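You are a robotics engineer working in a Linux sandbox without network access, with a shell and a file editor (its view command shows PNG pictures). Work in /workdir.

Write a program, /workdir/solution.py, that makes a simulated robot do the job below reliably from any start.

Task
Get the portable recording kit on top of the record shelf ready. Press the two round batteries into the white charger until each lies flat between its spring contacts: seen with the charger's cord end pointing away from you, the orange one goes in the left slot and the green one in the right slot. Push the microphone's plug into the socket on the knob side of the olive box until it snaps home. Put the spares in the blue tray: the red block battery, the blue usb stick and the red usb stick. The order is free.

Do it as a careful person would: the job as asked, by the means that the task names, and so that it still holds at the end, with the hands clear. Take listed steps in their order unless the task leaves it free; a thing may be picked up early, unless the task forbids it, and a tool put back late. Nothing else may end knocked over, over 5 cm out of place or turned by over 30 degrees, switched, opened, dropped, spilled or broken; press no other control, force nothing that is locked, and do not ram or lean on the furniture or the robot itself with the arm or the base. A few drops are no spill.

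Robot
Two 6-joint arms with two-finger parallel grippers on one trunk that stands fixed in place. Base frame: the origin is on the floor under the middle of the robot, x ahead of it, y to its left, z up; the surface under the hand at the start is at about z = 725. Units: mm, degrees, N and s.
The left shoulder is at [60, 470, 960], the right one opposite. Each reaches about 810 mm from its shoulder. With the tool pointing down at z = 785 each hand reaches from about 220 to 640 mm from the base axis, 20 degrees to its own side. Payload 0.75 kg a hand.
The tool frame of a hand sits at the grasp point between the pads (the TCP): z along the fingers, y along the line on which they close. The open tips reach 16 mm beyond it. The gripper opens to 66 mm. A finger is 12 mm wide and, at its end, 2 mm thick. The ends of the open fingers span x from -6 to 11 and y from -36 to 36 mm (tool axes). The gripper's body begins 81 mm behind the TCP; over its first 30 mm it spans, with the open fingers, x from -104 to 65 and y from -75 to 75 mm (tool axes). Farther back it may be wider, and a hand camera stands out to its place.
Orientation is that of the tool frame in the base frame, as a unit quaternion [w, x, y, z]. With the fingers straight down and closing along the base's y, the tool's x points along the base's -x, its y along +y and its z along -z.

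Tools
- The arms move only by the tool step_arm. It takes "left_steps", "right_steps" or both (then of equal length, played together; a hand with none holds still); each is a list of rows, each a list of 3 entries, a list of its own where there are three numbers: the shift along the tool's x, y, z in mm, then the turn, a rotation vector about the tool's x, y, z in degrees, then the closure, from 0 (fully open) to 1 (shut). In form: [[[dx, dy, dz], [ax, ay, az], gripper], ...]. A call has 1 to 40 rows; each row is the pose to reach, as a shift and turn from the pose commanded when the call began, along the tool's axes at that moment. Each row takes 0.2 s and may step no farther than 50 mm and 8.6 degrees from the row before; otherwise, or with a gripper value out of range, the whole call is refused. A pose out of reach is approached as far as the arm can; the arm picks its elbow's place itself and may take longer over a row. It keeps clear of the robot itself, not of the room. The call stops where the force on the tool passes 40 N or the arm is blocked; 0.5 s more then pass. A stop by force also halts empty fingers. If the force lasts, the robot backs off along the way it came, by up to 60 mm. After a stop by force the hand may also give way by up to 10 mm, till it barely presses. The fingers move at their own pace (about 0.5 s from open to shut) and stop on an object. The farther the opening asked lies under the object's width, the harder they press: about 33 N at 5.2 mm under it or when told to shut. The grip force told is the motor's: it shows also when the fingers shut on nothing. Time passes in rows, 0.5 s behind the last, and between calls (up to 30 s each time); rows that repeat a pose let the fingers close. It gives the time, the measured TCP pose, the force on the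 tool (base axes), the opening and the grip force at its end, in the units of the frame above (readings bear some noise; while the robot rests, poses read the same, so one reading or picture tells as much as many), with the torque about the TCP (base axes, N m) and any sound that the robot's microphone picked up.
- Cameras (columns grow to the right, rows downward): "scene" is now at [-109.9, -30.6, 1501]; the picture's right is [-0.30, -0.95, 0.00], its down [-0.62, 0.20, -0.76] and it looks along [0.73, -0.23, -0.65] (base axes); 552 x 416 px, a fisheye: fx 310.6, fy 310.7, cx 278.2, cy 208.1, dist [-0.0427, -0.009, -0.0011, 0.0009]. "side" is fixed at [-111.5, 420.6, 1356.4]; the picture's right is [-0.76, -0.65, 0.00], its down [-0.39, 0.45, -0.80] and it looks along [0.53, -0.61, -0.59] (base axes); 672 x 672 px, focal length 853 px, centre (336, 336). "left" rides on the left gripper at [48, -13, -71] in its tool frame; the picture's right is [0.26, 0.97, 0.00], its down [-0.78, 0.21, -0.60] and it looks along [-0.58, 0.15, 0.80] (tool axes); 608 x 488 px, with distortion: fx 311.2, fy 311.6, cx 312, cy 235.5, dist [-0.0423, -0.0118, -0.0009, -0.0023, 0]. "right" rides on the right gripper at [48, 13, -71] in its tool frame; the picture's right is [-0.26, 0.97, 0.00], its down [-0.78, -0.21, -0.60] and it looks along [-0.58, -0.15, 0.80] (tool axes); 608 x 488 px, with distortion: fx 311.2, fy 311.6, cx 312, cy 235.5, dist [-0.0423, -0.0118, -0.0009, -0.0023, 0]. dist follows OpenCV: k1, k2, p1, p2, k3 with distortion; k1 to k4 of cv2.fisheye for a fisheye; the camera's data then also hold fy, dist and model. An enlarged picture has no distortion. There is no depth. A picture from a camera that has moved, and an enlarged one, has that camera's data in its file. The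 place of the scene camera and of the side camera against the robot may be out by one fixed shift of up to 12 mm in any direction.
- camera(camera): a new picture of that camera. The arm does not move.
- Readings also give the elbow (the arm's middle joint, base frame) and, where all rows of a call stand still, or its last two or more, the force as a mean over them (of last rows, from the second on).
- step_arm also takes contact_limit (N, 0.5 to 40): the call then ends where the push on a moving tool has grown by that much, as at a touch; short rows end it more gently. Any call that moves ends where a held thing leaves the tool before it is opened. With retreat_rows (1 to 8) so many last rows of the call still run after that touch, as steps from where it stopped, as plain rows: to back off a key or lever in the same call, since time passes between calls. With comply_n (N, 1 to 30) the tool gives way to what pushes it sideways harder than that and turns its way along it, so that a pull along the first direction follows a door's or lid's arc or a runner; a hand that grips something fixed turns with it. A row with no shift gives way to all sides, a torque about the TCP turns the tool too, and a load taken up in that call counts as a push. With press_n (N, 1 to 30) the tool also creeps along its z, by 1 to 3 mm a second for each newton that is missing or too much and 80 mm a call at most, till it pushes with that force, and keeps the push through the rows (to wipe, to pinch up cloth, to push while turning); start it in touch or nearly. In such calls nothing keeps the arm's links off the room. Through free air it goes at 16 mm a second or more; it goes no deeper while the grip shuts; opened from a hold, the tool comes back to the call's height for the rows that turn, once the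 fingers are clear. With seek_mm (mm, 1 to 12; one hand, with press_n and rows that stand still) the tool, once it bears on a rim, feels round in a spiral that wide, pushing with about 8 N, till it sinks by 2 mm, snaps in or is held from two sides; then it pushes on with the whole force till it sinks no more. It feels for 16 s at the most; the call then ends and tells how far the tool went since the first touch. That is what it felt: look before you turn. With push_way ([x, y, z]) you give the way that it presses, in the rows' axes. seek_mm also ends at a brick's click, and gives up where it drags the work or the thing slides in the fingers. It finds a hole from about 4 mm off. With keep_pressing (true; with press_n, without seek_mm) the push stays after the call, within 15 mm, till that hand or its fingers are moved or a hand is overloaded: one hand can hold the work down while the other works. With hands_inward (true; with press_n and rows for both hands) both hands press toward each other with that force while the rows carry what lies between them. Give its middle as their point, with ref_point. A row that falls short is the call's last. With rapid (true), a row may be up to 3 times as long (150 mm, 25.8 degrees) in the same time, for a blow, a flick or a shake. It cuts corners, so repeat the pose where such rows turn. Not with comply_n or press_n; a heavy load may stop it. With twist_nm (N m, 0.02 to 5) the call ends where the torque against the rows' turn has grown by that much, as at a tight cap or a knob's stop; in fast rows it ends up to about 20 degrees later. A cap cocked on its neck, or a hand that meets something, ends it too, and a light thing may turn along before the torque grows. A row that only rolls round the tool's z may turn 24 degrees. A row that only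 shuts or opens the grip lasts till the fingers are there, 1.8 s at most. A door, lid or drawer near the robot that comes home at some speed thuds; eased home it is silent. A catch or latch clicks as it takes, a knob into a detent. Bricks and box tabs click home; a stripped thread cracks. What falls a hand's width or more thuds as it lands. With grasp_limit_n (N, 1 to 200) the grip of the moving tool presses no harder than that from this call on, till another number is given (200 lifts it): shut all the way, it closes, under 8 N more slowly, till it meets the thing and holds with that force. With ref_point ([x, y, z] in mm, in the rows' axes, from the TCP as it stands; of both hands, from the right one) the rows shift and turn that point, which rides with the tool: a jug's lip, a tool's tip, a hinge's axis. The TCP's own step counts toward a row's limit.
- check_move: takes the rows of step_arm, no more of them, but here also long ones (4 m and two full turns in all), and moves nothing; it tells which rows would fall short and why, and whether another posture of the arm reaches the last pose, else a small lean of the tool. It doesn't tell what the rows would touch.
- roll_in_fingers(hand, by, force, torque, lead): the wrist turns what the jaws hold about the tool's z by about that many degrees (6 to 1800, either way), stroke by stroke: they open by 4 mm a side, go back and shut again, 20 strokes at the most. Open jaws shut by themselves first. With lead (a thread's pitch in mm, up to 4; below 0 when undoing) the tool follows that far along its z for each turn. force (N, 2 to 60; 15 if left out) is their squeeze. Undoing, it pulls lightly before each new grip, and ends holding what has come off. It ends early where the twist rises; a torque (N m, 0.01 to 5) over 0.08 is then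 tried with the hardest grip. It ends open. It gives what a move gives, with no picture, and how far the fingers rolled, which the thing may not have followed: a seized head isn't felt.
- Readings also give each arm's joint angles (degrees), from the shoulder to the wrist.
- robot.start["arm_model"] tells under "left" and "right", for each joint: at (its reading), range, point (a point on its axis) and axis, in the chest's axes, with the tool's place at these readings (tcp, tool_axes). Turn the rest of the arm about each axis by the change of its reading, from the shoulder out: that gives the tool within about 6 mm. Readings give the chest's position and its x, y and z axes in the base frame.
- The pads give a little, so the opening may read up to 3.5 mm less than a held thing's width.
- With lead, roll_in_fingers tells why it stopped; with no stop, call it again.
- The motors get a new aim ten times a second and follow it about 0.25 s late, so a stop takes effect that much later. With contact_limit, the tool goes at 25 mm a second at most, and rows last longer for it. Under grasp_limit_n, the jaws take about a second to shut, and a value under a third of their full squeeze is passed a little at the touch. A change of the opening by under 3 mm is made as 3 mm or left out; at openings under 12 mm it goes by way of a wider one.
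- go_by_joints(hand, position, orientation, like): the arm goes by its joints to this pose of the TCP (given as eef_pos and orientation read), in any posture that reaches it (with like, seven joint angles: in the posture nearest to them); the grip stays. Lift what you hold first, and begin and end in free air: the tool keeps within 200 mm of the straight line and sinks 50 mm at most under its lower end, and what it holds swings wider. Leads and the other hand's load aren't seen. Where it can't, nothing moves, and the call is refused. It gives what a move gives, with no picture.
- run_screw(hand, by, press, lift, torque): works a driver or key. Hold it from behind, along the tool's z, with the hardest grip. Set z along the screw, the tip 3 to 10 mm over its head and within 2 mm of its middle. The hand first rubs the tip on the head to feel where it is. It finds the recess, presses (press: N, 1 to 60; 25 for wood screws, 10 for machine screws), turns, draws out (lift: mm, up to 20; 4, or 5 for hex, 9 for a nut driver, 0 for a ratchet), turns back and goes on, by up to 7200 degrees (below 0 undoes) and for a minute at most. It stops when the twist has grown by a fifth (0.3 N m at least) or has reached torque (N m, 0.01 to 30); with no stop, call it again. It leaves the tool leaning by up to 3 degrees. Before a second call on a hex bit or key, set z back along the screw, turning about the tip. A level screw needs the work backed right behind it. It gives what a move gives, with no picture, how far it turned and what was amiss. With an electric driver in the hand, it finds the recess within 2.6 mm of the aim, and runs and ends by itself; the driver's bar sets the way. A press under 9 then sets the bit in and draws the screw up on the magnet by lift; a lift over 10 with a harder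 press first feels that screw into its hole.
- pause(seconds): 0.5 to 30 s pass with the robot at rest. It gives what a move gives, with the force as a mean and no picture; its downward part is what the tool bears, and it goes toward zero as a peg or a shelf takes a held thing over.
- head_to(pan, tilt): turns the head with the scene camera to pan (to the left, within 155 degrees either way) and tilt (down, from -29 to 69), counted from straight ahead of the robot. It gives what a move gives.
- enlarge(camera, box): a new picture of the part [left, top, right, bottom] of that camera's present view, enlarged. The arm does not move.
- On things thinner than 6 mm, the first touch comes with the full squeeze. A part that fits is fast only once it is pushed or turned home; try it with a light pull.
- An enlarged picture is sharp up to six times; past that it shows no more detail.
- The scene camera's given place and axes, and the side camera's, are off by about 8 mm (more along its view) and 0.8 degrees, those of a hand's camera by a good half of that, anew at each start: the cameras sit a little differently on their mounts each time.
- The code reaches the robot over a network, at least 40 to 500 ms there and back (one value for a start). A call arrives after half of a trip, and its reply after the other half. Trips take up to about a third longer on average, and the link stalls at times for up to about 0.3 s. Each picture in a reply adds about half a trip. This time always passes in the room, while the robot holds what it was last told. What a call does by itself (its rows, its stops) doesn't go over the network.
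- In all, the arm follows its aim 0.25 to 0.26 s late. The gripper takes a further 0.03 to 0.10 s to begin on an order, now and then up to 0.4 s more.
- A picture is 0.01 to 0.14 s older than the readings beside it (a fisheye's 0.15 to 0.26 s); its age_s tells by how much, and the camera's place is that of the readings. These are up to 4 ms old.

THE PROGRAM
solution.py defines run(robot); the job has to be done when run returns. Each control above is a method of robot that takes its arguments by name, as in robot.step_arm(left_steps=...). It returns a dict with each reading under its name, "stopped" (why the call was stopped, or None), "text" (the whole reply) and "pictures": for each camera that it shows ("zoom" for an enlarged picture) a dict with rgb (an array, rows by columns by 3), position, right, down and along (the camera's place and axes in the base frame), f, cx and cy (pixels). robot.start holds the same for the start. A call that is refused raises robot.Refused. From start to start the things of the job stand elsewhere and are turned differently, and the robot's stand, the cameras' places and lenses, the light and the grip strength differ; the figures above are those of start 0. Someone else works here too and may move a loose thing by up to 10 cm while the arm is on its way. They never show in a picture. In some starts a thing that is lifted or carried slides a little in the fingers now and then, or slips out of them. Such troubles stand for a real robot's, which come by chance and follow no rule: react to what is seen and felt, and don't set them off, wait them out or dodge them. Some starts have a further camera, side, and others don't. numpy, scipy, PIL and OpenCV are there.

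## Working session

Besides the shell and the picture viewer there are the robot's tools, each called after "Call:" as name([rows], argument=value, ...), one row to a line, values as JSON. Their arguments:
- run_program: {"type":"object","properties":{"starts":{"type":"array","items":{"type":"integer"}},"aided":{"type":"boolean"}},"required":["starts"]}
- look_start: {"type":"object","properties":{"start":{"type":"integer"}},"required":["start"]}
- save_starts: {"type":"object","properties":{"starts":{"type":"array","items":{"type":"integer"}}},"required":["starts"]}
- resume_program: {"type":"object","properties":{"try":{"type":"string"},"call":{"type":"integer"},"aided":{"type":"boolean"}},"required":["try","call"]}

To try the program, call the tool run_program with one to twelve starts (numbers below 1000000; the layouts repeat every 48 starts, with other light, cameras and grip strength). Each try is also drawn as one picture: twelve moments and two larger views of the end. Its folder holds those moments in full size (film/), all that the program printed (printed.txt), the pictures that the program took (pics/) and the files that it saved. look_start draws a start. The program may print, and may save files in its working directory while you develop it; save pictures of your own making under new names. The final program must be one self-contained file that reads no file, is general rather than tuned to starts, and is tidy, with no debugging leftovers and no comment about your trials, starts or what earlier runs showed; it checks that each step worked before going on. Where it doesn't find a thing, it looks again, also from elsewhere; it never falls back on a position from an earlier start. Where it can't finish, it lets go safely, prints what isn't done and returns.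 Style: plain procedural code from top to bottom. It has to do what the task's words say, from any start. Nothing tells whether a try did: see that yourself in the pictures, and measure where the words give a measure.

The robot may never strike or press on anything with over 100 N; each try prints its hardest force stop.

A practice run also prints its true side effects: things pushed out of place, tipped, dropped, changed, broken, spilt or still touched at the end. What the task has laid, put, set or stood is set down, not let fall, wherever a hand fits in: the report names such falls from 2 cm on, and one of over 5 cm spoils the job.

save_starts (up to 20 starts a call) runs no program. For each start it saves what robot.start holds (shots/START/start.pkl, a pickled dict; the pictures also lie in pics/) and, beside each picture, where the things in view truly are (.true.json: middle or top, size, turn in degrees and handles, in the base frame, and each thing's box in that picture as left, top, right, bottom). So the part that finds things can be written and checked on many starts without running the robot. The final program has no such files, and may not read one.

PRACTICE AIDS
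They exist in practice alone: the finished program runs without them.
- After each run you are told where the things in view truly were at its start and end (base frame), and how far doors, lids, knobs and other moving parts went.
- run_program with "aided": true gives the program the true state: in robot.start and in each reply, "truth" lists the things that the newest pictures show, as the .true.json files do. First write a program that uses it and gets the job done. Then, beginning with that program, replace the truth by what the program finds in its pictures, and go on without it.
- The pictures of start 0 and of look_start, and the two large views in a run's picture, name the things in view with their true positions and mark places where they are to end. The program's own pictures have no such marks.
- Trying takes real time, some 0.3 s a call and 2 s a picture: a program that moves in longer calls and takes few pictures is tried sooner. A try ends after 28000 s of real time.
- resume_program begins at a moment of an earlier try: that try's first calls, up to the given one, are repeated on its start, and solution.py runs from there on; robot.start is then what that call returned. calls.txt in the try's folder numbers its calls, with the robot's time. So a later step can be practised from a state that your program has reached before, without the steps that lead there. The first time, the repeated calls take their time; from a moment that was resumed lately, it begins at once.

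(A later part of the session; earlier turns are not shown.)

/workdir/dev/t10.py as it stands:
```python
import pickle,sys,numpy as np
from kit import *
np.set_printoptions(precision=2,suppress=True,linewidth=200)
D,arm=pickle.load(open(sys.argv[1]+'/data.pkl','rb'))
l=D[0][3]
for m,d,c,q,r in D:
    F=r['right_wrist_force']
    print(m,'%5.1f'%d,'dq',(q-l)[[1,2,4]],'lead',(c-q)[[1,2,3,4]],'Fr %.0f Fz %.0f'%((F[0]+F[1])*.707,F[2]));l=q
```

Call:
run_program(starts=[0])

```text
start 0: the program ran to its end; ended at 110 s after 86 calls; force stops 0; side effects: none; picture: runs/008_start0/film.png
truly, at the start (base frame, mm): rechargeable battery middle [361.0, -87.0, 732.0], turned 101.0 degrees; first charger slot top [449.0, -57.0, 743.0], turned 90.0 degrees; rechargeable battery middle [301.0, -62.0, 732.0], turned 154.0 degrees; second charger slot top [411.0, -57.0, 743.0], turned 90.0 degrees; usb stick middle [351.0, 140.0, 729.0], turned 90.0 degrees; blue battery tray middle [451.0, 119.0, 732.0], turned -109.0 degrees; usb stick middle [571.0, 70.0, 729.0], turned 90.0 degrees; block battery middle [293.0, 178.0, 749.0], turned -24.0 degrees; microphone plug middle [358.0, -200.0, 731.0], turned 90.0 degrees; interface input socket middle [457.0, -164.0, 748.0], turned -90.0 degrees; battery charger middle [430.0, -50.0, 739.0], turned 180.0 degrees; interface gain knob middle [449.0, -200.0, 748.0], turned to 135.0 degrees (shut 0.0, open 270.0); interface volume knob middle [449.0, -280.0, 753.0], turned to 135.0 degrees (shut 0.0, open 270.0); olive audio interface middle [520.0, -230.0, 751.0], turned -90.0 degrees; microphone cord middle [419.0, -322.0, 742.0]; charger mains cord middle [542.0, -115.0, 729.0]
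truly, at the end (base frame, mm): rechargeable battery middle [361.0, -87.0, 732.0], turned 101.0 degrees; first charger slot top [449.0, -57.0, 743.0], turned 90.0 degrees; rechargeable battery middle [301.0, -62.0, 732.0], turned 154.0 degrees; second charger slot top [411.0, -57.0, 743.0], turned 90.0 degrees; usb stick middle [351.0, 140.0, 729.0], turned 90.0 degrees; blue battery tray middle [451.0, 119.0, 732.0], turned -109.0 degrees; usb stick middle [571.0, 70.0, 729.0], turned 90.0 degrees; block battery middle [293.0, 178.0, 749.0], turned -24.0 degrees; microphone plug middle [358.0, -200.0, 731.0], turned 90.0 degrees; interface input socket middle [457.0, -164.0, 748.0], turned -90.0 degrees; battery charger middle [430.0, -50.0, 739.0], turned 180.0 degrees; charger mains plug middle [594.0, -50.0, 736.0], turned 90.0 degrees; charger mains cord middle [542.0, -115.0, 729.0]; interface gain knob middle [449.0, -200.0, 748.0], turned to 135.0 degrees (shut 0.0, open 270.0); olive audio interface middle [520.0, -230.0, 751.0], turned -90.0 degrees; interface volume knob middle [449.0, -280.0, 753.0], turned to 135.0 degrees (shut 0.0, open 270.0)
truly, parts that move: interface gain knob turns from 0 (shut) to 270 (open) degrees: 135 at the start, 135 to 135 on the way, 135 at the end; interface volume knob turns from 0 (shut) to 270 (open) degrees: 135 at the start, 135 to 135 on the way, 135 at the end
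```

```bash
cd /workdir; python3 dev/t10.py $(ls -d runs/*|tail -1)
```

```text
0   0.4 dq [0. 0. 0.] lead [-0.62  0.12  0.23 -0.25] Fr 6 Fz 5
0   0.4 dq [ 0.01  0.8  -0.61] lead [-0.63 -0.27  0.1  -0.02] Fr 7 Fz 5
0   0.4 dq [ 0.04  0.33 -0.29] lead [-0.67 -0.2   0.16 -0.11] Fr 5 Fz 4
0   0.4 dq [-0.01  0.3  -0.4 ] lead [-0.66 -0.09  0.13 -0.09] Fr 8 Fz 4
0   0.4 dq [ 0.03  0.06 -0.2 ] lead [-0.69  0.25  0.19 -0.26] Fr 7 Fz 5
0   0.4 dq [ 0.01  0.63 -0.48] lead [-0.7   0.03  0.17 -0.17] Fr 1 Fz 4
0  -0.4 dq [0.02 0.01 0.01] lead [-0.73 -0.38  0.08  0.2 ] Fr 1 Fz 2
0  -0.4 dq [ 0.  -0.1  0.3] lead [-0.73 -0.68  0.01  0.28] Fr -19 Fz 0
0  -0.4 dq [ 0.   -0.02  0.18] lead [-0.74 -1.06 -0.05  0.47] Fr -16 Fz -1
0  -0.4 dq [ 0.02 -0.19  0.3 ] lead [-0.76 -1.27 -0.11  0.54] Fr -22 Fz -1
0  -0.4 dq [-0.  -0.4  0.4] lead [-0.76 -1.27 -0.18  0.52] Fr -24 Fz 0
0  -0.4 dq [ 0.05 -0.63  0.5 ] lead [-0.81 -1.03 -0.24  0.4 ] Fr -17 Fz 0
0   1.2 dq [-0.01  0.42 -0.68] lead [-0.8  -0.25 -0.04 -0.06] Fr 9 Fz 4
0  -1.2 dq [ 0.01 -1.01  0.89] lead [-0.81 -0.44 -0.14  0.19] Fr -27 Fz 1
0   1.2 dq [ 0.03  0.59 -0.73] lead [-0.84  0.18  0.06 -0.22] Fr 8 Fz 4
0  -1.2 dq [ 0.01 -0.08  0.51] lead [-0.84 -0.94 -0.13  0.41] Fr -25 Fz -0
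0   1.5 dq [ 0.03  0.51 -0.81] lead [-0.88  0.05  0.11 -0.21] Fr 8 Fz 4
0  -1.5 dq [0.  0.  0.6] lead [-0.88 -1.46 -0.13  0.61] Fr -22 Fz -1
0   0.2 dq [-0.02 -0.48  0.23] lead [-0.86 -0.78 -0.09  0.19] Fr -23 Fz 0
0   0.2 dq [ 0.02 -0.03  0.  ] lead [-0.88 -0.54 -0.06 -0.  ] Fr -10 Fz 1
0   0.2 dq [ 0.01  0.   -0.  ] lead [-0.89 -0.34 -0.03 -0.19] Fr 1 Fz 1
0   0.2 dq [ 0.02 -0.01 -0.11] lead [-0.91 -0.13  0.   -0.27] Fr 2 Fz 3
0   0.2 dq [ 0.03  0.02 -0.19] lead [-0.93  0.04  0.03 -0.27] Fr 6 Fz 3
0   0.2 dq [ 0.    0.15 -0.25] lead [-0.93  0.09  0.07 -0.21] Fr 10 Fz 3
0   0.2 dq [-0.01  0.32 -0.27] lead [-0.93 -0.04  0.09 -0.13] Fr 10 Fz 3
0   0.2 dq [ 0.03  0.24 -0.17] lead [-0.95 -0.08  0.13 -0.15] Fr 7 Fz 3
0  -1.6 dq [-0.   -0.01  0.69] lead [-0.95 -1.67 -0.13  0.68] Fr -17 Fz -2
1   0.4 dq [ 0.01 -0.24  0.05] lead [-0.96 -1.02 -0.07  0.25] Fr -20 Fz -1
1   0.4 dq [-0.    0.01 -0.19] lead [-0.96 -0.62 -0.01  0.06] Fr 4 Fz 2
1   0.4 dq [ 0.02  0.04 -0.27] lead [-0.98 -0.26  0.06 -0.05] Fr 11 Fz 3
1   0.4 dq [ 0.01  0.36 -0.34] lead [-1.   -0.23  0.12 -0.09] Fr 12 Fz 2
1   0.4 dq [-0.01  0.22 -0.28] lead [-1.   -0.04  0.09 -0.19] Fr 12 Fz 3
1   0.4 dq [-0.01  0.37 -0.32] lead [-0.99 -0.01  0.16 -0.25] Fr 11 Fz 3
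1  -0.4 dq [ 0.04 -0.01  0.02] lead [-1.03 -0.4   0.09  0.1 ] Fr 1 Fz 2
1  -0.4 dq [0.01 0.01 0.  ] lead [-1.04 -0.8   0.02  0.48] Fr 1 Fz -0
1  -0.4 dq [-0.01  0.    0.31] lead [-1.03 -1.2  -0.05  0.54] Fr -18 Fz -1
1  -0.4 dq [ 0.   -0.59  0.51] lead [-1.03 -1.01 -0.11  0.41] Fr -20 Fz -0
1  -0.4 dq [ 0.04 -0.31  0.37] lead [-1.08 -1.09 -0.18  0.42] Fr -21 Fz -2
1  -0.4 dq [ 0.01 -0.11  0.28] lead [-1.09 -1.37 -0.24  0.51] Fr -18 Fz -2
1   1.2 dq [ 0.    0.11 -0.69] lead [-1.09 -0.28 -0.05  0.06] Fr 12 Fz 3
1  -1.2 dq [-0.   -0.41  0.79] lead [-1.09 -1.07 -0.24  0.41] Fr -18 Fz -1
1   1.2 dq [ 0.01  0.33 -0.68] lead [-1.1  -0.2  -0.04 -0.05] Fr 12 Fz 2
1  -1.2 dq [-0.01 -0.49  0.82] lead [-1.09 -0.91 -0.14  0.27] Fr -21 Fz -1
1   1.5 dq [-0.02  1.08 -1.21] lead [-1.07 -0.49  0.1   0.06] Fr 14 Fz 2
1  -1.5 dq [ 0.02 -0.69  1.1 ] lead [-1.09 -1.3  -0.14  0.39] Fr -17 Fz -2
1   0.2 dq [-0.01 -0.01 -0.01] lead [-1.08 -1.08 -0.11  0.21] Fr 3 Fz 0
1   0.2 dq [ 0.01 -0.01 -0.01] lead [-1.08 -0.87 -0.08  0.03] Fr 6 Fz 1
1   0.2 dq [ 0.    0.01 -0.09] lead [-1.08 -0.68 -0.04 -0.07] Fr 1 Fz 1
1   0.2 dq [ 0.02  0.01 -0.4 ] lead [-1.1  -0.49 -0.01  0.14] Fr 9 Fz 2
1   0.2 dq [-0.02  0.07 -0.02] lead [-1.09 -0.36  0.02 -0.03] Fr 8 Fz 2
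1   0.2 dq [ 0.01 -0.01 -0.02] lead [-1.1  -0.15  0.05 -0.2 ] Fr -11 Fz 1
1   0.2 dq [ 0.01  0.02 -0.18] lead [-1.11  0.03  0.09 -0.21] Fr 7 Fz 2
1   0.2 dq [-0.02  0.33 -0.36] lead [-1.09 -0.09  0.12 -0.03] Fr 11 Fz 3
1  -1.6 dq [ 0.05 -0.76  1.17] lead [-1.14 -0.94 -0.15  0.32] Fr -19 Fz -2
2   0.4 dq [ 0.04 -0.95  0.84] lead [-1.18  0.41 -0.04 -0.52] Fr -26 Fz -0
2   0.4 dq [ 0.01  0.7  -0.4 ] lead [-1.18  0.11 -0.04 -0.12] Fr -20 Fz 1
2   0.4 dq [0.01 0.09 0.08] lead [-1.19  0.42  0.26 -0.2 ] Fr 4 Fz 2
2   0.4 dq [-0.04  0.99 -0.29] lead [-1.16 -0.17  0.25  0.09] Fr -15 Fz -1
2   0.4 dq [0.05 0.13 0.01] lead [-1.2   0.1   0.25  0.08] Fr 12 Fz 2
2   0.4 dq [-0.03  0.28  0.5 ] lead [-1.17  0.22  0.24 -0.41] Fr -17 Fz 1
2  -0.4 dq [ 0.05 -0.35  0.12] lead [-1.22  0.17  0.16 -0.54] Fr -24 Fz 0
2  -0.4 dq [ 0.04 -0.25 -0.02] lead [-1.26  0.02  0.34 -0.51] Fr -20 Fz 1
2  -0.4 dq [-0.01 -0.2  -0.19] lead [-1.25 -0.18  0.34 -0.32] Fr -10 Fz 1
2  -0.4 dq [ 0.  -0.2 -0. ] lead [-1.26 -0.38  0.34 -0.32] Fr -13 Fz -0
2  -0.4 dq [ 0.02 -0.46 -0.07] lead [-1.28 -0.32  0.37 -0.24] Fr -15 Fz -0
2  -0.4 dq [-0.   -0.05 -0.04] lead [-1.27 -0.67  0.37 -0.2 ] Fr -8 Fz -0
2   1.2 dq [-0.    1.01 -0.28] lead [-1.27 -0.49  0.36  0.08] Fr 16 Fz 1
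2  -1.2 dq [ 0.01 -1.29  0.3 ] lead [-1.28 -0.4   0.27 -0.22] Fr -7 Fz 0
2   1.2 dq [-0.02  0.59 -0.  ] lead [-1.26  0.21  0.27 -0.22] Fr -6 Fz 0
2  -1.2 dq [ 0.02 -0.87  0.12] lead [-1.28 -0.11  0.27 -0.34] Fr 1 Fz 2
2   1.5 dq [-0.02  1.57 -0.42] lead [-1.26 -0.19  0.26  0.08] Fr 12 Fz 1
2  -1.5 dq [ 0.03 -1.47  0.42] lead [-1.29 -0.22  0.17 -0.33] Fr -21 Fz -1
2   0.2 dq [-0.01 -0.02 -0.02] lead [-1.28  0.    0.17 -0.32] Fr -17 Fz -1
2   0.2 dq [ 0.02  0.6  -0.41] lead [-1.3  -0.4   0.07  0.09] Fr 16 Fz 1
2   0.2 dq [-0.01  0.39 -0.1 ] lead [-1.29 -0.59  0.07  0.19] Fr -13 Fz -2
2   0.2 dq [ 0.01  0.35 -0.16] lead [-1.3  -0.74 -0.03  0.35] Fr 17 Fz 0
2   0.2 dq [-0.01  0.07 -0.02] lead [-1.29 -0.62 -0.15  0.36] Fr 11 Fz -0
2   0.2 dq [-0.02  0.07  0.48] lead [-1.27 -0.49 -0.16 -0.12] Fr -15 Fz -2
2   0.2 dq [-0.01 -0.    0.  ] lead [-1.26 -0.29 -0.15 -0.12] Fr 3 Fz 1
2   0.2 dq [ 0.02 -0.01 -0.02] lead [-1.28 -0.08 -0.15 -0.1 ] Fr 6 Fz 1
2  -1.6 dq [ 0.03 -1.26  0.02] lead [-1.32 -0.41 -0.05 -0.12] Fr -22 Fz -1
```

```bash
cd /workdir; ls; ls src dev runs; cat src/a_head.py src/b_arm.py
```

```text
__pycache__
dev
devlib.py
pics
runs
shots
solution.py
src
start0
view
dev:
__pycache__
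ba.py
ba0.pkl
ba14.pkl
ba5.pkl
build.sh
cal0.pkl
cal14.pkl
cal5.pkl
err0.py
hook.py
kin.py
kit.py
mont.py
t1.py
t10.py
t2.py
t3.py
t4.py
t5.py
t6.py
t7.py
t8.py
t9.py
vis.py
wood.py

runs:
003_start0
004_start0
004_start14
004_start5
005_start0
005_start14
005_start9
006_start0
007_start0
008_start0

src:
a_head.py
b_arm.py
c_cam.py
d_cal.py
"""Gets the recording kit ready: batteries into the charger, plug into the socket, spares into the tray.

The arms' readings are some degrees off, so the program first calibrates each arm and its camera on the
wood grain of the shelf. Things are then found by colour and fitted with their shapes, and every grasp,
placement and push is aimed from a close look and checked afterwards. Units: mm, degrees, N.
"""
import cv2
import numpy as np
from scipy.optimize import least_squares
from scipy.spatial.transform import Rotation

UP = np.array([0.0, 0.0, 1.0])
JOINTS = [0, 1, 3, 4, 5, 6]                    # the readings' third joint is a dummy


class Failed(Exception):
    """A step that did not work."""


# ---------------------------------------------------------------- geometry

def turn(vector):
    """Rotation matrix of a rotation vector in degrees."""
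    return cv2.Rodrigues(np.radians(np.asarray(vector, float)))[0]


def turn_of(matrix):
    return Rotation.from_matrix(matrix).as_rotvec(degrees=True)


def spin(yaw):
    return turn([0, 0, yaw])


def heading(vector):
    return np.degrees(np.arctan2(vector[1], vector[0]))


def wrap(angle, period=360):
    return (angle + period / 2) % period - period / 2


def unit(vector):
    return vector / np.linalg.norm(vector, axis=-1, keepdims=True)


def orthonormal(matrix):
    u, _, v = np.linalg.svd(matrix)
    return u @ v


def fingers_down(yaw, lean=0.0, roll=0.0):
    """Tool orientation whose camera looks towards `yaw`; `lean` swings the fingertips that way."""
    return spin(yaw) @ turn([roll, 0, 0]) @ turn([0, -lean, 0]) @ np.diag([-1.0, 1.0, -1.0])


# ---------------------------------------------------------------- arms

# Friction holds a joint still while its command stays within a band: the band's usual middle and its width.
BAND_MIDDLE = np.array([0.0, -1.3, -0.45, 0.0, 0.05, 0.0])
BAND_WIDTH = np.array([0.28, 2.0, 0.9, 0.4, 0.4, 0.4])
JOINT_LIMITS = np.array([[-150, -60, 28, -110, 14, -166], [150, 67, 160, 110, 120, 166]])


def make_arm(robot, name):
    """The state of one arm. Its joint vectors are kept as read; adding `offset` gives the true ones."""
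    start = robot.start
    model = start["arm_model"][name]
    chest, origin = np.array(start["chest axes"]).T, np.array(start["chest position"])
    arm = dict(robot=robot, name=name, side=1 if name == "left" else -1, grip=0.0, band=BAND_MIDDLE.copy(),
               rest=np.array(model["at"])[JOINTS], offset=np.zeros(6), load=None,
               points=np.array(model["point"])[JOINTS] @ chest.T + origin,
               axes=unit(np.array(model["axis"])[JOINTS] @ chest.T),
               tcp=chest @ model["tcp"] + origin, tool=orthonormal(chest @ np.array(model["tool_axes"]).T))
    place, axes = given_pose(start["pictures"][name])
    arm["given_mount"] = arm["mount"] = (arm["tool"].T @ (place - arm["tcp"]), arm["tool"].T @ axes)
    arm["command"], arm["adrift"] = arm["rest"].copy(), True
    take_readings(arm, start)
    return arm


def forward(arm, q):
    """TCP position, tool orientation and their Jacobian (per degree) at joint angles q."""
    rotation, shift, axes, points = np.eye(3), np.zeros(3), [], []
    for axis, point, angle in zip(arm["axes"], arm["points"], q - arm["rest"]):
        axes.append(rotation @ axis)
        points.append(rotation @ point + shift)
        step = turn(axis * angle)
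        shift = shift + rotation @ (point - step @ point)
        rotation = rotation @ step
    position = rotation @ arm["tcp"] + shift
    axes = np.array(axes)
    return position, rotation @ arm["tool"], np.r_[np.radians(np.cross(axes, position - points).T), axes.T]


def inverse(arm, position, rotation, q):
    """Joint angles near q that give the pose, or None."""
    weight = np.array([1, 1, 1, 3, 3, 3])
    for _ in range(30):
        now, facing, jacobian = forward(arm, q)
        error = np.r_[position - now, turn_of(rotation @ facing.T)] * weight
        if np.abs(error).max() < 0.01:
            return q
        jacobian = jacobian * weight[:, None]
        step = np.linalg.solve(jacobian.T @ jacobian + 0.002 * np.eye(6), jacobian.T @ error)
        q = q + step * min(1.0, 20 / np.abs(step).max())
    return None


def posture(arm, position, rotation, margin=0.0):
    """Joint angles, as read, that truly bring the tool to a pose with the elbow up; None if out of reach."""
    wrist = position - rotation[:, 2] * np.linalg.norm(arm["tcp"] - arm["points"][4]) - arm["points"][1]
    if np.linalg.norm(wrist) > 602:
        return None
    bearing = -arm["side"] * heading(wrist)
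    roll = wrap(-arm["side"] * (heading(wrist) - heading(np.cross(rotation[:, 1], UP))))
    q = inverse(arm, position, rotation, np.array([bearing, 35, 70, 0, 70, roll]))
    if q is None:
        return None
    q = q - arm["offset"]
    q[5] = wrap(q[5])
    return q if np.all(q > JOINT_LIMITS[0] + margin) and np.all(q < JOINT_LIMITS[1] - margin) else None


def tool_pose(arm, q=None):
    """Where the tool truly is."""
    return forward(arm, (arm["q"] if q is None else q) + arm["offset"])[:2]


def take_readings(arm, reply):
    name = arm["name"]
    q = np.array(reply[name + "_joint angles"])[JOINTS]
    position, _, jacobian = forward(arm, q)
    # The position is read more finely than the joints are.
    fine = jacobian[:3].T @ np.linalg.solve(jacobian[:3] @ jacobian[:3].T + 10 * np.eye(3),
                                            reply[name + "_eef_pos"] - position)
    arm.update(q=q + fine, gap=reply[name + "_finger_gap"], force=np.array(reply[name + "_wrist_force"]),
               reply=reply)


def send(arm, commands, grips=None, **options):
    """Runs the arm through commanded joint vectors; a step too long for one row is split."""
    origin, frame, _ = forward(arm, arm["command"])
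    rows, last = [], arm["command"]
    for k, command in enumerate(commands):
        (p0, r0, _), (p1, r1, _) = forward(arm, last), forward(arm, command)
        parts = int(max(np.linalg.norm(p1 - p0) / 46, np.linalg.norm(turn_of(r0.T @ r1)) / 8)) + 1
        for part in range(1, parts + 1):
            rows.append((last + (command - last) * part / parts, arm["grip"] if grips is None else grips[k]))
        last = command
    for first in range(0, len(rows), 40):
        steps = []
        for command, grip in rows[first:first + 40]:
            position, rotation, _ = forward(arm, command)
            steps.append([(frame.T @ (position - origin)).tolist(), turn_of(frame.T @ rotation).tolist(), grip])
        reply = arm["robot"].step_arm(**{arm["name"] + "_steps": steps}, **options)
        take_readings(arm, reply)
        arm["command"], arm["grip"], origin, frame = command, grip, position, rotation
        if reply["stopped"]:
            arm["command"], arm["band"], arm["adrift"] = arm["q"].copy(), BAND_MIDDLE.copy(), True
            break
    return reply


def learn_bands(arm, way):
    """A joint that has just moved sits at the edge of its friction band; any other one lies within it."""
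    lead = arm["command"] - arm["q"]
    band = np.where(way != 0, lead - way * BAND_WIDTH / 2,
                    np.clip(arm["band"], lead - BAND_WIDTH / 2, lead + BAND_WIDTH / 2))
    arm["band"] = np.clip(band, BAND_MIDDLE - 1.2, BAND_MIDDLE + 1.2)


def follow(arm, path, settle=2, learn=True, **options):
    """Takes the joints along a path, commanding each ahead by what its friction holds back."""
    command, reached, way, commands = arm["command"].copy(), arm["q"].copy(), np.zeros(6), []
    for q in path:
        moves = np.abs(q - reached) > 0.05
        way[moves] = np.sign(q - reached)[moves]
        reached[moves] = q[moves]
        command = np.where(moves, q + arm["band"] + way * BAND_WIDTH / 2, command)
        commands.append(command)
    reply = send(arm, commands + commands[-1:] * settle, **options)
    if reply["stopped"]:
        raise Failed("the arm was stopped: " + str(reply["stopped"]))
    if learn:
        learn_bands(arm, way)


def nudge(arm, shift, point=np.zeros(3), rows=1, settle=2, learn=True):
    """Shifts a point of the tool by a few millimetres. The command doesn't turn: small turns come in jerks."""
    _, rotation, jacobian = forward(arm, arm["q"] + arm["offset"])
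    at_point = jacobian[:3] + np.radians(np.cross(jacobian[3:].T, rotation @ point).T)
    origin, frame, jacobian = forward(arm, arm["command"])
    per_mm = np.linalg.inv(jacobian)[:, :3]
    slack = arm["command"] - arm["q"] - arm["band"]
    slack = np.clip(slack, -BAND_WIDTH / 2, BAND_WIDTH / 2)
    commands, step, before = [], np.zeros(3), arm["q"].copy()
    for row in range(1, rows + 1):
        for _ in range(150):
            pull = slack + per_mm @ step
            miss = shift * row / rows - at_point @ (pull - np.clip(pull, -BAND_WIDTH / 2, BAND_WIDTH / 2))
            if np.linalg.norm(miss) < 0.1:
                break
            step = step + 0.4 * miss
        commands.append(inverse(arm, origin + step, frame, arm["command"]))
    if any(command is None for command in commands):
        raise Failed("a small move is out of reach")
    reply = send(arm, commands + commands[-1:] * settle)
    if reply["stopped"]:
        raise Failed("the arm was stopped: " + str(reply["stopped"]))
    if learn:
        moved = arm["q"] - before
        learn_bands(arm, np.sign(moved) * (np.abs(moved) > 0.15))


def straight_path(arm, q, position, rotation, pace):
    """Joint path of a straight move that starts and ends gently; None if it leaves the arm's reach."""
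    start, facing = tool_pose(arm, q)
    twist = turn_of(rotation @ facing.T)
    count = int(max(np.linalg.norm(position - start) / pace, np.linalg.norm(twist) / 6) * 1.3) + 1
    path = []
    for k in range(1, count + 1):
        s = k / count - 0.3 * np.sin(2 * np.pi * k / count) / (2 * np.pi)
        q = inverse(arm, start + (position - start) * s, turn(twist * s) @ facing, q + arm["offset"])
        if q is None or q[2] < 19:
            return None
        q = q - arm["offset"]
        path.append(q)
    return path


def move(arm, position, rotation, pace=20, **options):
    path = straight_path(arm, arm["q"], position, rotation, pace)
    if path is None:
        raise Failed("a straight move is out of reach")
    follow(arm, path, **options)


def anchor(arm):
    """Gives the arm an absolute command, so that the relative ones start from a known pose. In free air only."""
    command = arm["q"] + BAND_MIDDLE
    position, rotation, _ = forward(arm, command)
    x, y, z, w = Rotation.from_matrix(rotation).as_quat()
    take_readings(arm, arm["robot"].go_by_joints(hand=arm["name"], position=position.tolist(),
                                                 orientation=[w, x, y, z], like=np.insert(command, 2, 0).tolist()))
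    arm["command"], arm["band"], arm["adrift"] = command, BAND_MIDDLE.copy(), False


def swing(arm, goal, floor):
    """Goes by the joints to a posture; on the way the TCP is kept above the height `floor`."""
    if goal is None:
        raise Failed("a pose is out of reach")
    if arm["adrift"]:
        anchor(arm)
    start = arm["q"]
    (p0, _), (p1, _) = tool_pose(arm), tool_pose(arm, goal)
    count = int(max(np.linalg.norm(p1 - p0) / 24, np.abs(goal - start).max() / 5.5)) + 2
    path = []
    for k in range(1, count + 1):
        q = start + (goal - start) * (k / count - 0.3 * np.sin(2 * np.pi * k / count) / (2 * np.pi))
        position, _, jacobian = forward(arm, q + arm["offset"])
        lift = max(0.0, min(floor, p0[2], p1[2]) - position[2]) / jacobian[2, 1]
        path.append(q + lift * np.array([0, 1, 0, 0, -1, 0]))
    follow(arm, path)


def set_gap(arm, gap, **options):
    """Opens or shuts the fingers to a gap, with the arm at rest."""
    return send(arm, [arm["command"]] * 2, [float(np.clip(1 - gap / 66, 0, 1))] * 2, **options)
```

```bash
cd /workdir; cat src/c_cam.py src/d_cal.py; cat dev/hook.py dev/mont.py dev/build.sh; cat solution.py
```

```text
# ---------------------------------------------------------------- cameras

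def given_pose(picture):
    return np.array(picture["position"], float), orthonormal(np.c_[picture["right"], picture["down"], picture["along"]])


def to_pixels(view, points):
    """Pixels (column, row) at which a view shows points of the base frame."""
    local = (points - view["place"]) @ view["axes"]
    depth = np.maximum(local[..., 2], 1e-3)
    x, y = local[..., 0] / depth, local[..., 1] / depth
    k1, k2, p1, p2, k3 = view["lens"]
    r2 = np.minimum(x * x + y * y, 2.2)
    k = 1 + r2 * (k1 + r2 * (k2 + r2 * k3))
    x, y = x * k + 2 * p1 * x * y + p2 * (r2 + 2 * x * x), y * k + p1 * (r2 + 2 * y * y) + 2 * p2 * x * y
    return np.stack([x, y], -1) * view["focal"] + view["centre"]


def to_rays(view, pixels):
    """Directions, in the base frame, in which a view's pixels look."""
    seen = (np.asarray(pixels, float) - view["centre"]) / view["focal"]
    k1, k2, p1, p2, k3 = view["lens"]
    x, y = seen[..., 0], seen[..., 1]
    for _ in range(10):
        r2 = np.minimum(x * x + y * y, 2.2)
        k = 1 + r2 * (k1 + r2 * (k2 + r2 * k3))
        x, y = ((seen[..., 0] - 2 * p1 * x * y - p2 * (r2 + 2 * x * x)) / k,
                (seen[..., 1] - p1 * (r2 + 2 * y * y) - 2 * p2 * x * y) / k)
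    return np.stack([x, y, np.ones_like(x)], -1) @ view["axes"].T


def on_level(view, pixels, height):
    """The points at a height that a view's pixels show."""
    rays = to_rays(view, pixels)
    return view["place"] + rays * ((height - view["place"][2]) / np.minimum(rays[..., 2], -1e-3))[..., None]


def sample(image, pixels):
    pixels = np.clip(pixels, -5, 5000).astype(np.float32)
    return cv2.remap(image, pixels[..., 0], pixels[..., 1], cv2.INTER_LINEAR)


def place_view(view):
    """Sets a view's true camera pose from its joint angles and its arm's calibration."""
    arm = view["arm"]
    view["tcp"], view["tool"] = tool_pose(arm, view["q"])
    view["place"], view["axes"] = view["tcp"] + view["tool"] @ arm["mount"][0], view["tool"] @ arm["mount"][1]


def make_view(arm, picture):
    view = dict(arm=arm, rgb=picture["rgb"], gap=arm["gap"], lens=picture.get("dist", np.zeros(5)),
                focal=np.array([picture["f"], picture.get("fy", picture["f"])]),
                centre=np.array([picture["cx"], picture["cy"]]) - 0.5)
    place, axes = given_pose(picture)
    tool = axes @ arm["given_mount"][1].T
    q = inverse(arm, place - tool @ arm["given_mount"][0], tool, arm["q"])
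    view["q"] = arm["q"] if q is None else q
    place_view(view)
    return view


def look(arm):
    view = make_view(arm, arm["robot"].camera(camera=arm["name"])["pictures"][arm["name"]])
    arm["view"] = view
    return view


def look_closer(arm, point, span):
    """An enlarged view round a point, `span` pixels of the plain picture wide."""
    plain = dict(arm["view"], q=arm["q"])
    place_view(plain)
    half = np.array([span / 2, span * 0.4])
    middle = np.clip(to_pixels(plain, point), half, plain["rgb"].shape[1::-1] - half)
    box = [int(value) for value in np.r_[middle - half, middle + half]]
    return make_view(arm, arm["robot"].enlarge(camera=arm["name"], box=box)["pictures"]["zoom"])


# ---------------------------------------------------------------- calibration on the wood grain

MAP_CORNER = np.array([200.0, -480.0])         # the grain is compared on a 1 mm grid that starts here
MAP_SIZE = (500, 900)
SHELF = 725.0                                  # rough height of the shelf; the calibration refines it
# Survey poses of the left arm, mirrored for the right one: x, y, z, yaw, lean, roll.
SURVEY = [(300, 130, 1000, 0, -22, 0), (340, 200, 880, 45, -15, -10), (390, 120, 850, 85, 0, 12),
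          (360, 80, 900, 30, -22, 12), (370, 150, 840, -10, 8, -14), (380, 130, 960, -45, -20, 0),
          (390, 190, 840, -90, -15, 12), (430, 130, 860, -135, 5, -10), (440, 150, 900, -175, -10, 10),
          (400, 200, 900, -100, 15, -8), (360, 230, 960, -20, -25, 0)]


def chroma(view):
    """Log colour ratios (red to green, green to blue) and brightness of a view, and those of its wood."""
    if "warm" not in view:
        rgb = cv2.GaussianBlur(view["rgb"].astype(np.float32), (0, 0), 0.8) + 6
        view["warm"], view["yellow"] = np.log(rgb[..., 0] / rgb[..., 1]), np.log(rgb[..., 1] / rgb[..., 2])
        view["light"] = rgb.max(-1)
        wood = ((np.abs(view["warm"] - 0.33) < 0.22) & (np.abs(view["yellow"] - 0.58) < 0.32) & (view["light"] > 70))
        view["wood"] = (np.array([np.median(view[key][wood]) for key in ("warm", "yellow", "light")])
                        if wood.sum() > 2000 else np.array([0.33, 0.55, 150.0]))
    return view["warm"] - view["wood"][0], view["yellow"] - view["wood"][1], view["light"] / view["wood"][2]


def bare_wood(view):
    """Mask of the pixels that show nothing but the shelf."""
    warm, yellow, light = chroma(view)
    level = cv2.GaussianBlur(np.log(light), (0, 0), 0.7)
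    edge = np.hypot(cv2.Sobel(level, cv2.CV_32F, 1, 0), cv2.Sobel(level, cv2.CV_32F, 0, 1)) / 8
    mask = (np.abs(warm) < 0.12) & (np.abs(yellow) < 0.25) & (light > 0.4) & (edge < 0.035)
    mask = cv2.morphologyEx(mask.astype(np.uint8), cv2.MORPH_OPEN, np.ones((9, 9), np.uint8))
    return cv2.erode(mask, np.ones((5, 5), np.uint8), borderType=cv2.BORDER_CONSTANT, borderValue=0)


def grain_map(view, height):
    """The grain that a view shows, laid on the map's grid and evened in contrast, and where it is valid."""
    grid = np.stack(np.broadcast_arrays(MAP_CORNER[0] + np.arange(MAP_SIZE[0])[None, :],
                                        MAP_CORNER[1] + np.arange(MAP_SIZE[1])[:, None], height), -1)
    pixels = to_pixels(view, grid)
    distance, above = np.linalg.norm(grid - view["place"], axis=-1), view["place"][2] - height
    valid = ((sample(bare_wood(view).astype(np.float32), pixels) > 0.99) & (distance ** 2 / above < 650)
             & ((grid - view["place"]) @ view["axes"][:, 2] > 0.55 * distance)).astype(np.float32)
    level = np.log(view["rgb"][..., :2].sum(-1, dtype=np.float32) + 5)
    level = sample(cv2.GaussianBlur(level, (0, 0), float(np.clip(130 / above, 0.3, 2))), pixels)

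    def blur(image, across, along):
        return (cv2.GaussianBlur(image * valid, (0, 0), across, sigmaY=along)
                / (cv2.GaussianBlur(valid, (0, 0), across, sigmaY=along) + 1e-6))

    grain = blur(level, 1.2, 1.2) - blur(level, 4, 4)
    grain = grain - 0.6 * blur(grain, 0.3, 8)          # long streaks say little about a shift along them
    return grain / np.sqrt(blur(grain * grain, 5, 5) + 1e-6) * valid, valid


def match_grain(first, second, reach):
    """Pairs of map points (x, y, x, y) at which two grain maps show the same patch."""
    half, pairs = 16, []
    cover = cv2.blur(first[1], (2 * half + 1,) * 2) * cv2.dilate(cv2.blur(second[1], (2 * half + 1,) * 2),
                                                                 np.ones((reach, reach), np.uint8))
    rim = half + reach
    for row, column in np.argwhere(cover[rim:-rim:20, rim:-rim:20] > 0.6) * 20 + rim:
        patch = first[0][row - half:row + half + 1, column - half:column + half + 1]
        field = second[0][row - rim:row + rim + 1, column - rim:column + rim + 1]
        score = cv2.matchTemplate(field, patch, cv2.TM_CCORR) / (patch * patch).sum()
        j, i = np.unravel_index(score.argmax(), score.shape)
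        if 0 < i < 2 * reach and 0 < j < 2 * reach and score[j, i] > 0.3:
            shift = [i - reach + peak_offset(*score[j, i - 1:i + 2]), j - reach + peak_offset(*score[j - 1:j + 2, i])]
            pairs.append([column, row, column + shift[0], row + shift[1]])
    if len(pairs) >= 10:
        pairs = np.array(pairs) + np.tile(MAP_CORNER, 2)
        _, agree = cv2.findHomography(pairs[:, :2], pairs[:, 2:], cv2.RANSAC, 1.2)
        if agree is not None and agree.sum() >= max(10, 0.25 * len(pairs)):
            return pairs[agree.ravel() > 0]
    return np.zeros((0, 4))


def peak_offset(before, top, after):
    return 0.5 * (before - after) / np.minimum(before - 2 * top + after, -1e-9)


def ground_points(place, axes, rays, height):
    """Where rays of a camera meet the shelf, and the derivatives by its shift, its turn and the height."""
    rays = rays @ axes.T
    reach = rays * ((height - place[2]) / rays[:, 2])[:, None]
    slope = rays[:, :2, None] / rays[:, 2, None, None]
    by_shift = np.eye(3)[None, :2] - slope * UP
    by_turn = np.radians(np.cross(reach[:, None, :], by_shift))
    return (place + reach)[:, :2], np.concatenate([by_shift, by_turn], 2), slope


def adjust(arms, views, links, height):
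    """Fits the joint offsets, the camera mounts and the shelf's height to the matched grain.

    Unknowns: 12 for each arm, the height, and a small error of its own for each view.
    """
    spread = np.r_[np.tile([0.8, 0.6, 0.6, 2.5, 2.5, 2.5, 5, 5, 5, 0.4, 0.4, 0.4], 2), 10,
                   np.tile([0.3, 0.3, 0.3, 0.05, 0.05, 0.05], len(views))]
    x = np.zeros(len(spread))
    for k, arm in enumerate(arms):
        x[12 * k:12 * k + 12] = np.r_[arm["offset"], arm["mount"][0] - arm["given_mount"][0],
                                      turn_of(arm["mount"][1] @ arm["given_mount"][1].T)]
    x[24] = height - SHELF
    for tolerance in (20, 8, 3, 1, 0.6, 0.6, 0.6):
        height, cameras = SHELF + x[24], []
        for n, view in enumerate(views):
            first, own = 12 * (view["arm"] is arms[1]), slice(25 + 6 * n, 31 + 6 * n)
            jacobian = forward(view["arm"], view["q"] + view["arm"]["offset"])[2]
            chain = np.zeros((6, len(x)))
            chain[:, first:first + 6] = jacobian
            chain[:3, first:first + 6] += np.radians(np.cross(jacobian[3:].T, view["place"] - view["tcp"]).T)
            chain[:3, first + 6:first + 9] = chain[3:, first + 9:first + 12] = view["tool"]
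            chain[:, own] = np.eye(6)
            cameras.append((view["place"] + x[own][:3], turn(x[own][3:]) @ view["axes"], chain))
        normal, gradient, misses = np.diag(spread ** -2.0), x / spread ** 2, []
        for i, j, rays_i, rays_j in links:
            a, by_a, slope_a = ground_points(*cameras[i][:2], rays_i, height)
            b, by_b, slope_b = ground_points(*cameras[j][:2], rays_j, height)
            miss = a - b
            local = np.concatenate([by_a, -by_b, slope_a - slope_b], 2)
            # Misses count as angles; else they would shrink with the cameras' height.
            above = cameras[i][0][2] + cameras[j][0][2] - 2 * height
            local[:, :, [2, 8, 12]] -= miss[:, :, None] / above * [1, 1, -2]
            weight = 4 / (1 + (miss * miss).sum(1) / tolerance ** 2)
            chain = np.r_[cameras[i][2], cameras[j][2], np.eye(len(x))[24:25]]
            normal += chain.T @ np.einsum("n,nki,nkj->ij", weight, local, local) @ chain
            gradient += chain.T @ np.einsum("n,nki,nk->i", weight, local, miss)
            misses.append(np.linalg.norm(miss, axis=1))
        x -= np.linalg.solve(normal, gradient)
        for arm, part in zip(arms, x[:24].reshape(2, 12)):
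            arm["offset"] = part[:6].copy()
            arm["mount"] = (arm["given_mount"][0] + part[6:9], turn(part[9:]) @ arm["given_mount"][1])
        for view in views:
            place_view(view)
    return SHELF + x[24], np.median(np.concatenate(misses))


def calibrate(arms, views):
    """Calibrates both arms from their views of the shelf and returns the shelf's height."""
    height = SHELF
    for reach in (36, 12, 4):
        maps, links = [grain_map(view, height) for view in views], []
        for j, second in enumerate(views):
            for i, first in enumerate(views[:j]):
                if (reach > 20 and j - i > 3) or (maps[i][1] * maps[j][1]).sum() < 5000:
                    continue
                pairs = match_grain(maps[i], maps[j], reach)
                if len(pairs):
                    points = np.insert(pairs, [2, 4], height, axis=1)
                    links.append((i, j, (points[:, :3] - first["place"]) @ first["axes"],
                                  (points[:, 3:] - second["place"]) @ second["axes"]))
        if len(links) < len(views) / 2:
            raise Failed("too little of the shelf's grain was matched to calibrate the arms")
        height, miss = adjust(arms, views, links, height)
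        print(f"calibration: {len(links)} pairs of views agree within {miss:.2f} mm")
    return height


def park(arm):
    swing(arm, posture(arm, np.array([300.0, 380 * arm["side"], 980]), fingers_down(-20 * arm["side"], -10)), 900)


def survey(arms):
    """Both arms look the shelf over from many sides."""
    views = []
    park(arms[1])
    for arm in arms:
        side = arm["side"]
        for x, y, z, yaw, lean, roll in SURVEY:
            swing(arm, posture(arm, np.array([x, y * side, z]), fingers_down(yaw * side, lean, roll * side)), 900)
            views.append(look(arm))
        park(arm)
    return views


import pickle, numpy as np, traceback
np.set_printoptions(precision=2,suppress=True,linewidth=200)
class Spy:
    def __init__(s,robot):
        s.r=robot;s.start=robot.start;s.Refused=robot.Refused;s.log=[]
    def __getattr__(s,n):
        f=getattr(s.r,n)
        def g(**k):
            r=f(**k);s.log.append((n,k,r));return r
        return g
KEEP=('rgb','gap','lens','focal','centre','q','tcp','tool','place','axes','tag')
def slim(v):
    d={k:v[k] for k in KEEP if k in v}; d['arm']=slimarm(v['arm']); return d
def slimarm(a): return {k:v for k,v in a.items() if k not in('robot','view','reply','world')}
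def dump(name,o): pickle.dump(o,open(name,'wb'))
import sys, cv2, numpy as np
def mont(ims, cols, out, w=None):
    ims=[cv2.imread(i) if isinstance(i,str) else i for i in ims]
    if w: ims=[cv2.resize(i,(w,int(i.shape[0]*w/i.shape[1])),interpolation=cv2.INTER_AREA if w<i.shape[1] else cv2.INTER_CUBIC) for i in ims]
    H=max(i.shape[0] for i in ims); W=max(i.shape[1] for i in ims)
    rows=(len(ims)+cols-1)//cols
    M=np.zeros((rows*H,cols*W,3),np.uint8)
    for k,i in enumerate(ims):
        M[k//cols*H:k//cols*H+i.shape[0],k%cols*W:k%cols*W+i.shape[1]]=i
    cv2.imwrite(out,M)
if __name__=='__main__':
    mont(sys.argv[4:],int(sys.argv[2]),sys.argv[1],int(sys.argv[3]) or None)
#!/bin/sh
cd /workdir; cat src/[a-z]_*.py > dev/kit.py
import sys
sys.path.insert(0,'/workdir/dev')
from kit import *
from hook import *
def run(robot):
    robot=Spy(robot)
    arms=[make_arm(robot,n) for n in('left','right')]
    park(arms[0]);arm=arms[1]
    rng=np.random.default_rng(0)
    D=[]
    swing(arm,posture(arm,np.array([480,-10,880.]),fingers_down(90,22)),820)
    move(arm,np.array([480,-10,840.]),fingers_down(90,22))
    c0=arm['command'].copy()
    seq=[.4,.4,.4,.4,.4,.4,-.4,-.4,-.4,-.4,-.4,-.4,1.2,-1.2,1.2,-1.2,1.5,-1.5,.2,.2,.2,.2,.2,.2,.2,.2,-1.6]
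    for mode in(0,1,2):
        for d in seq:
            c=arm['command'].copy()
            if mode<2:
                p,R,Jm=forward(arm,c)
                c1=c+np.array([0,0,d,0,0,0]);w=lambda c:forward(arm,c)[0]-forward(arm,c)[1][:,2]*199.7
                c=inverse(arm,p+w(c1)-w(c),R,c)
            else: c[2]+=d
            send(arm,[c]*(1 if mode==0 else 3))
            D.append((mode,d,arm['command'].copy(),arm['q'].copy(),arm['reply']))
    dump('data.pkl',(D,slimarm(arm)))
```

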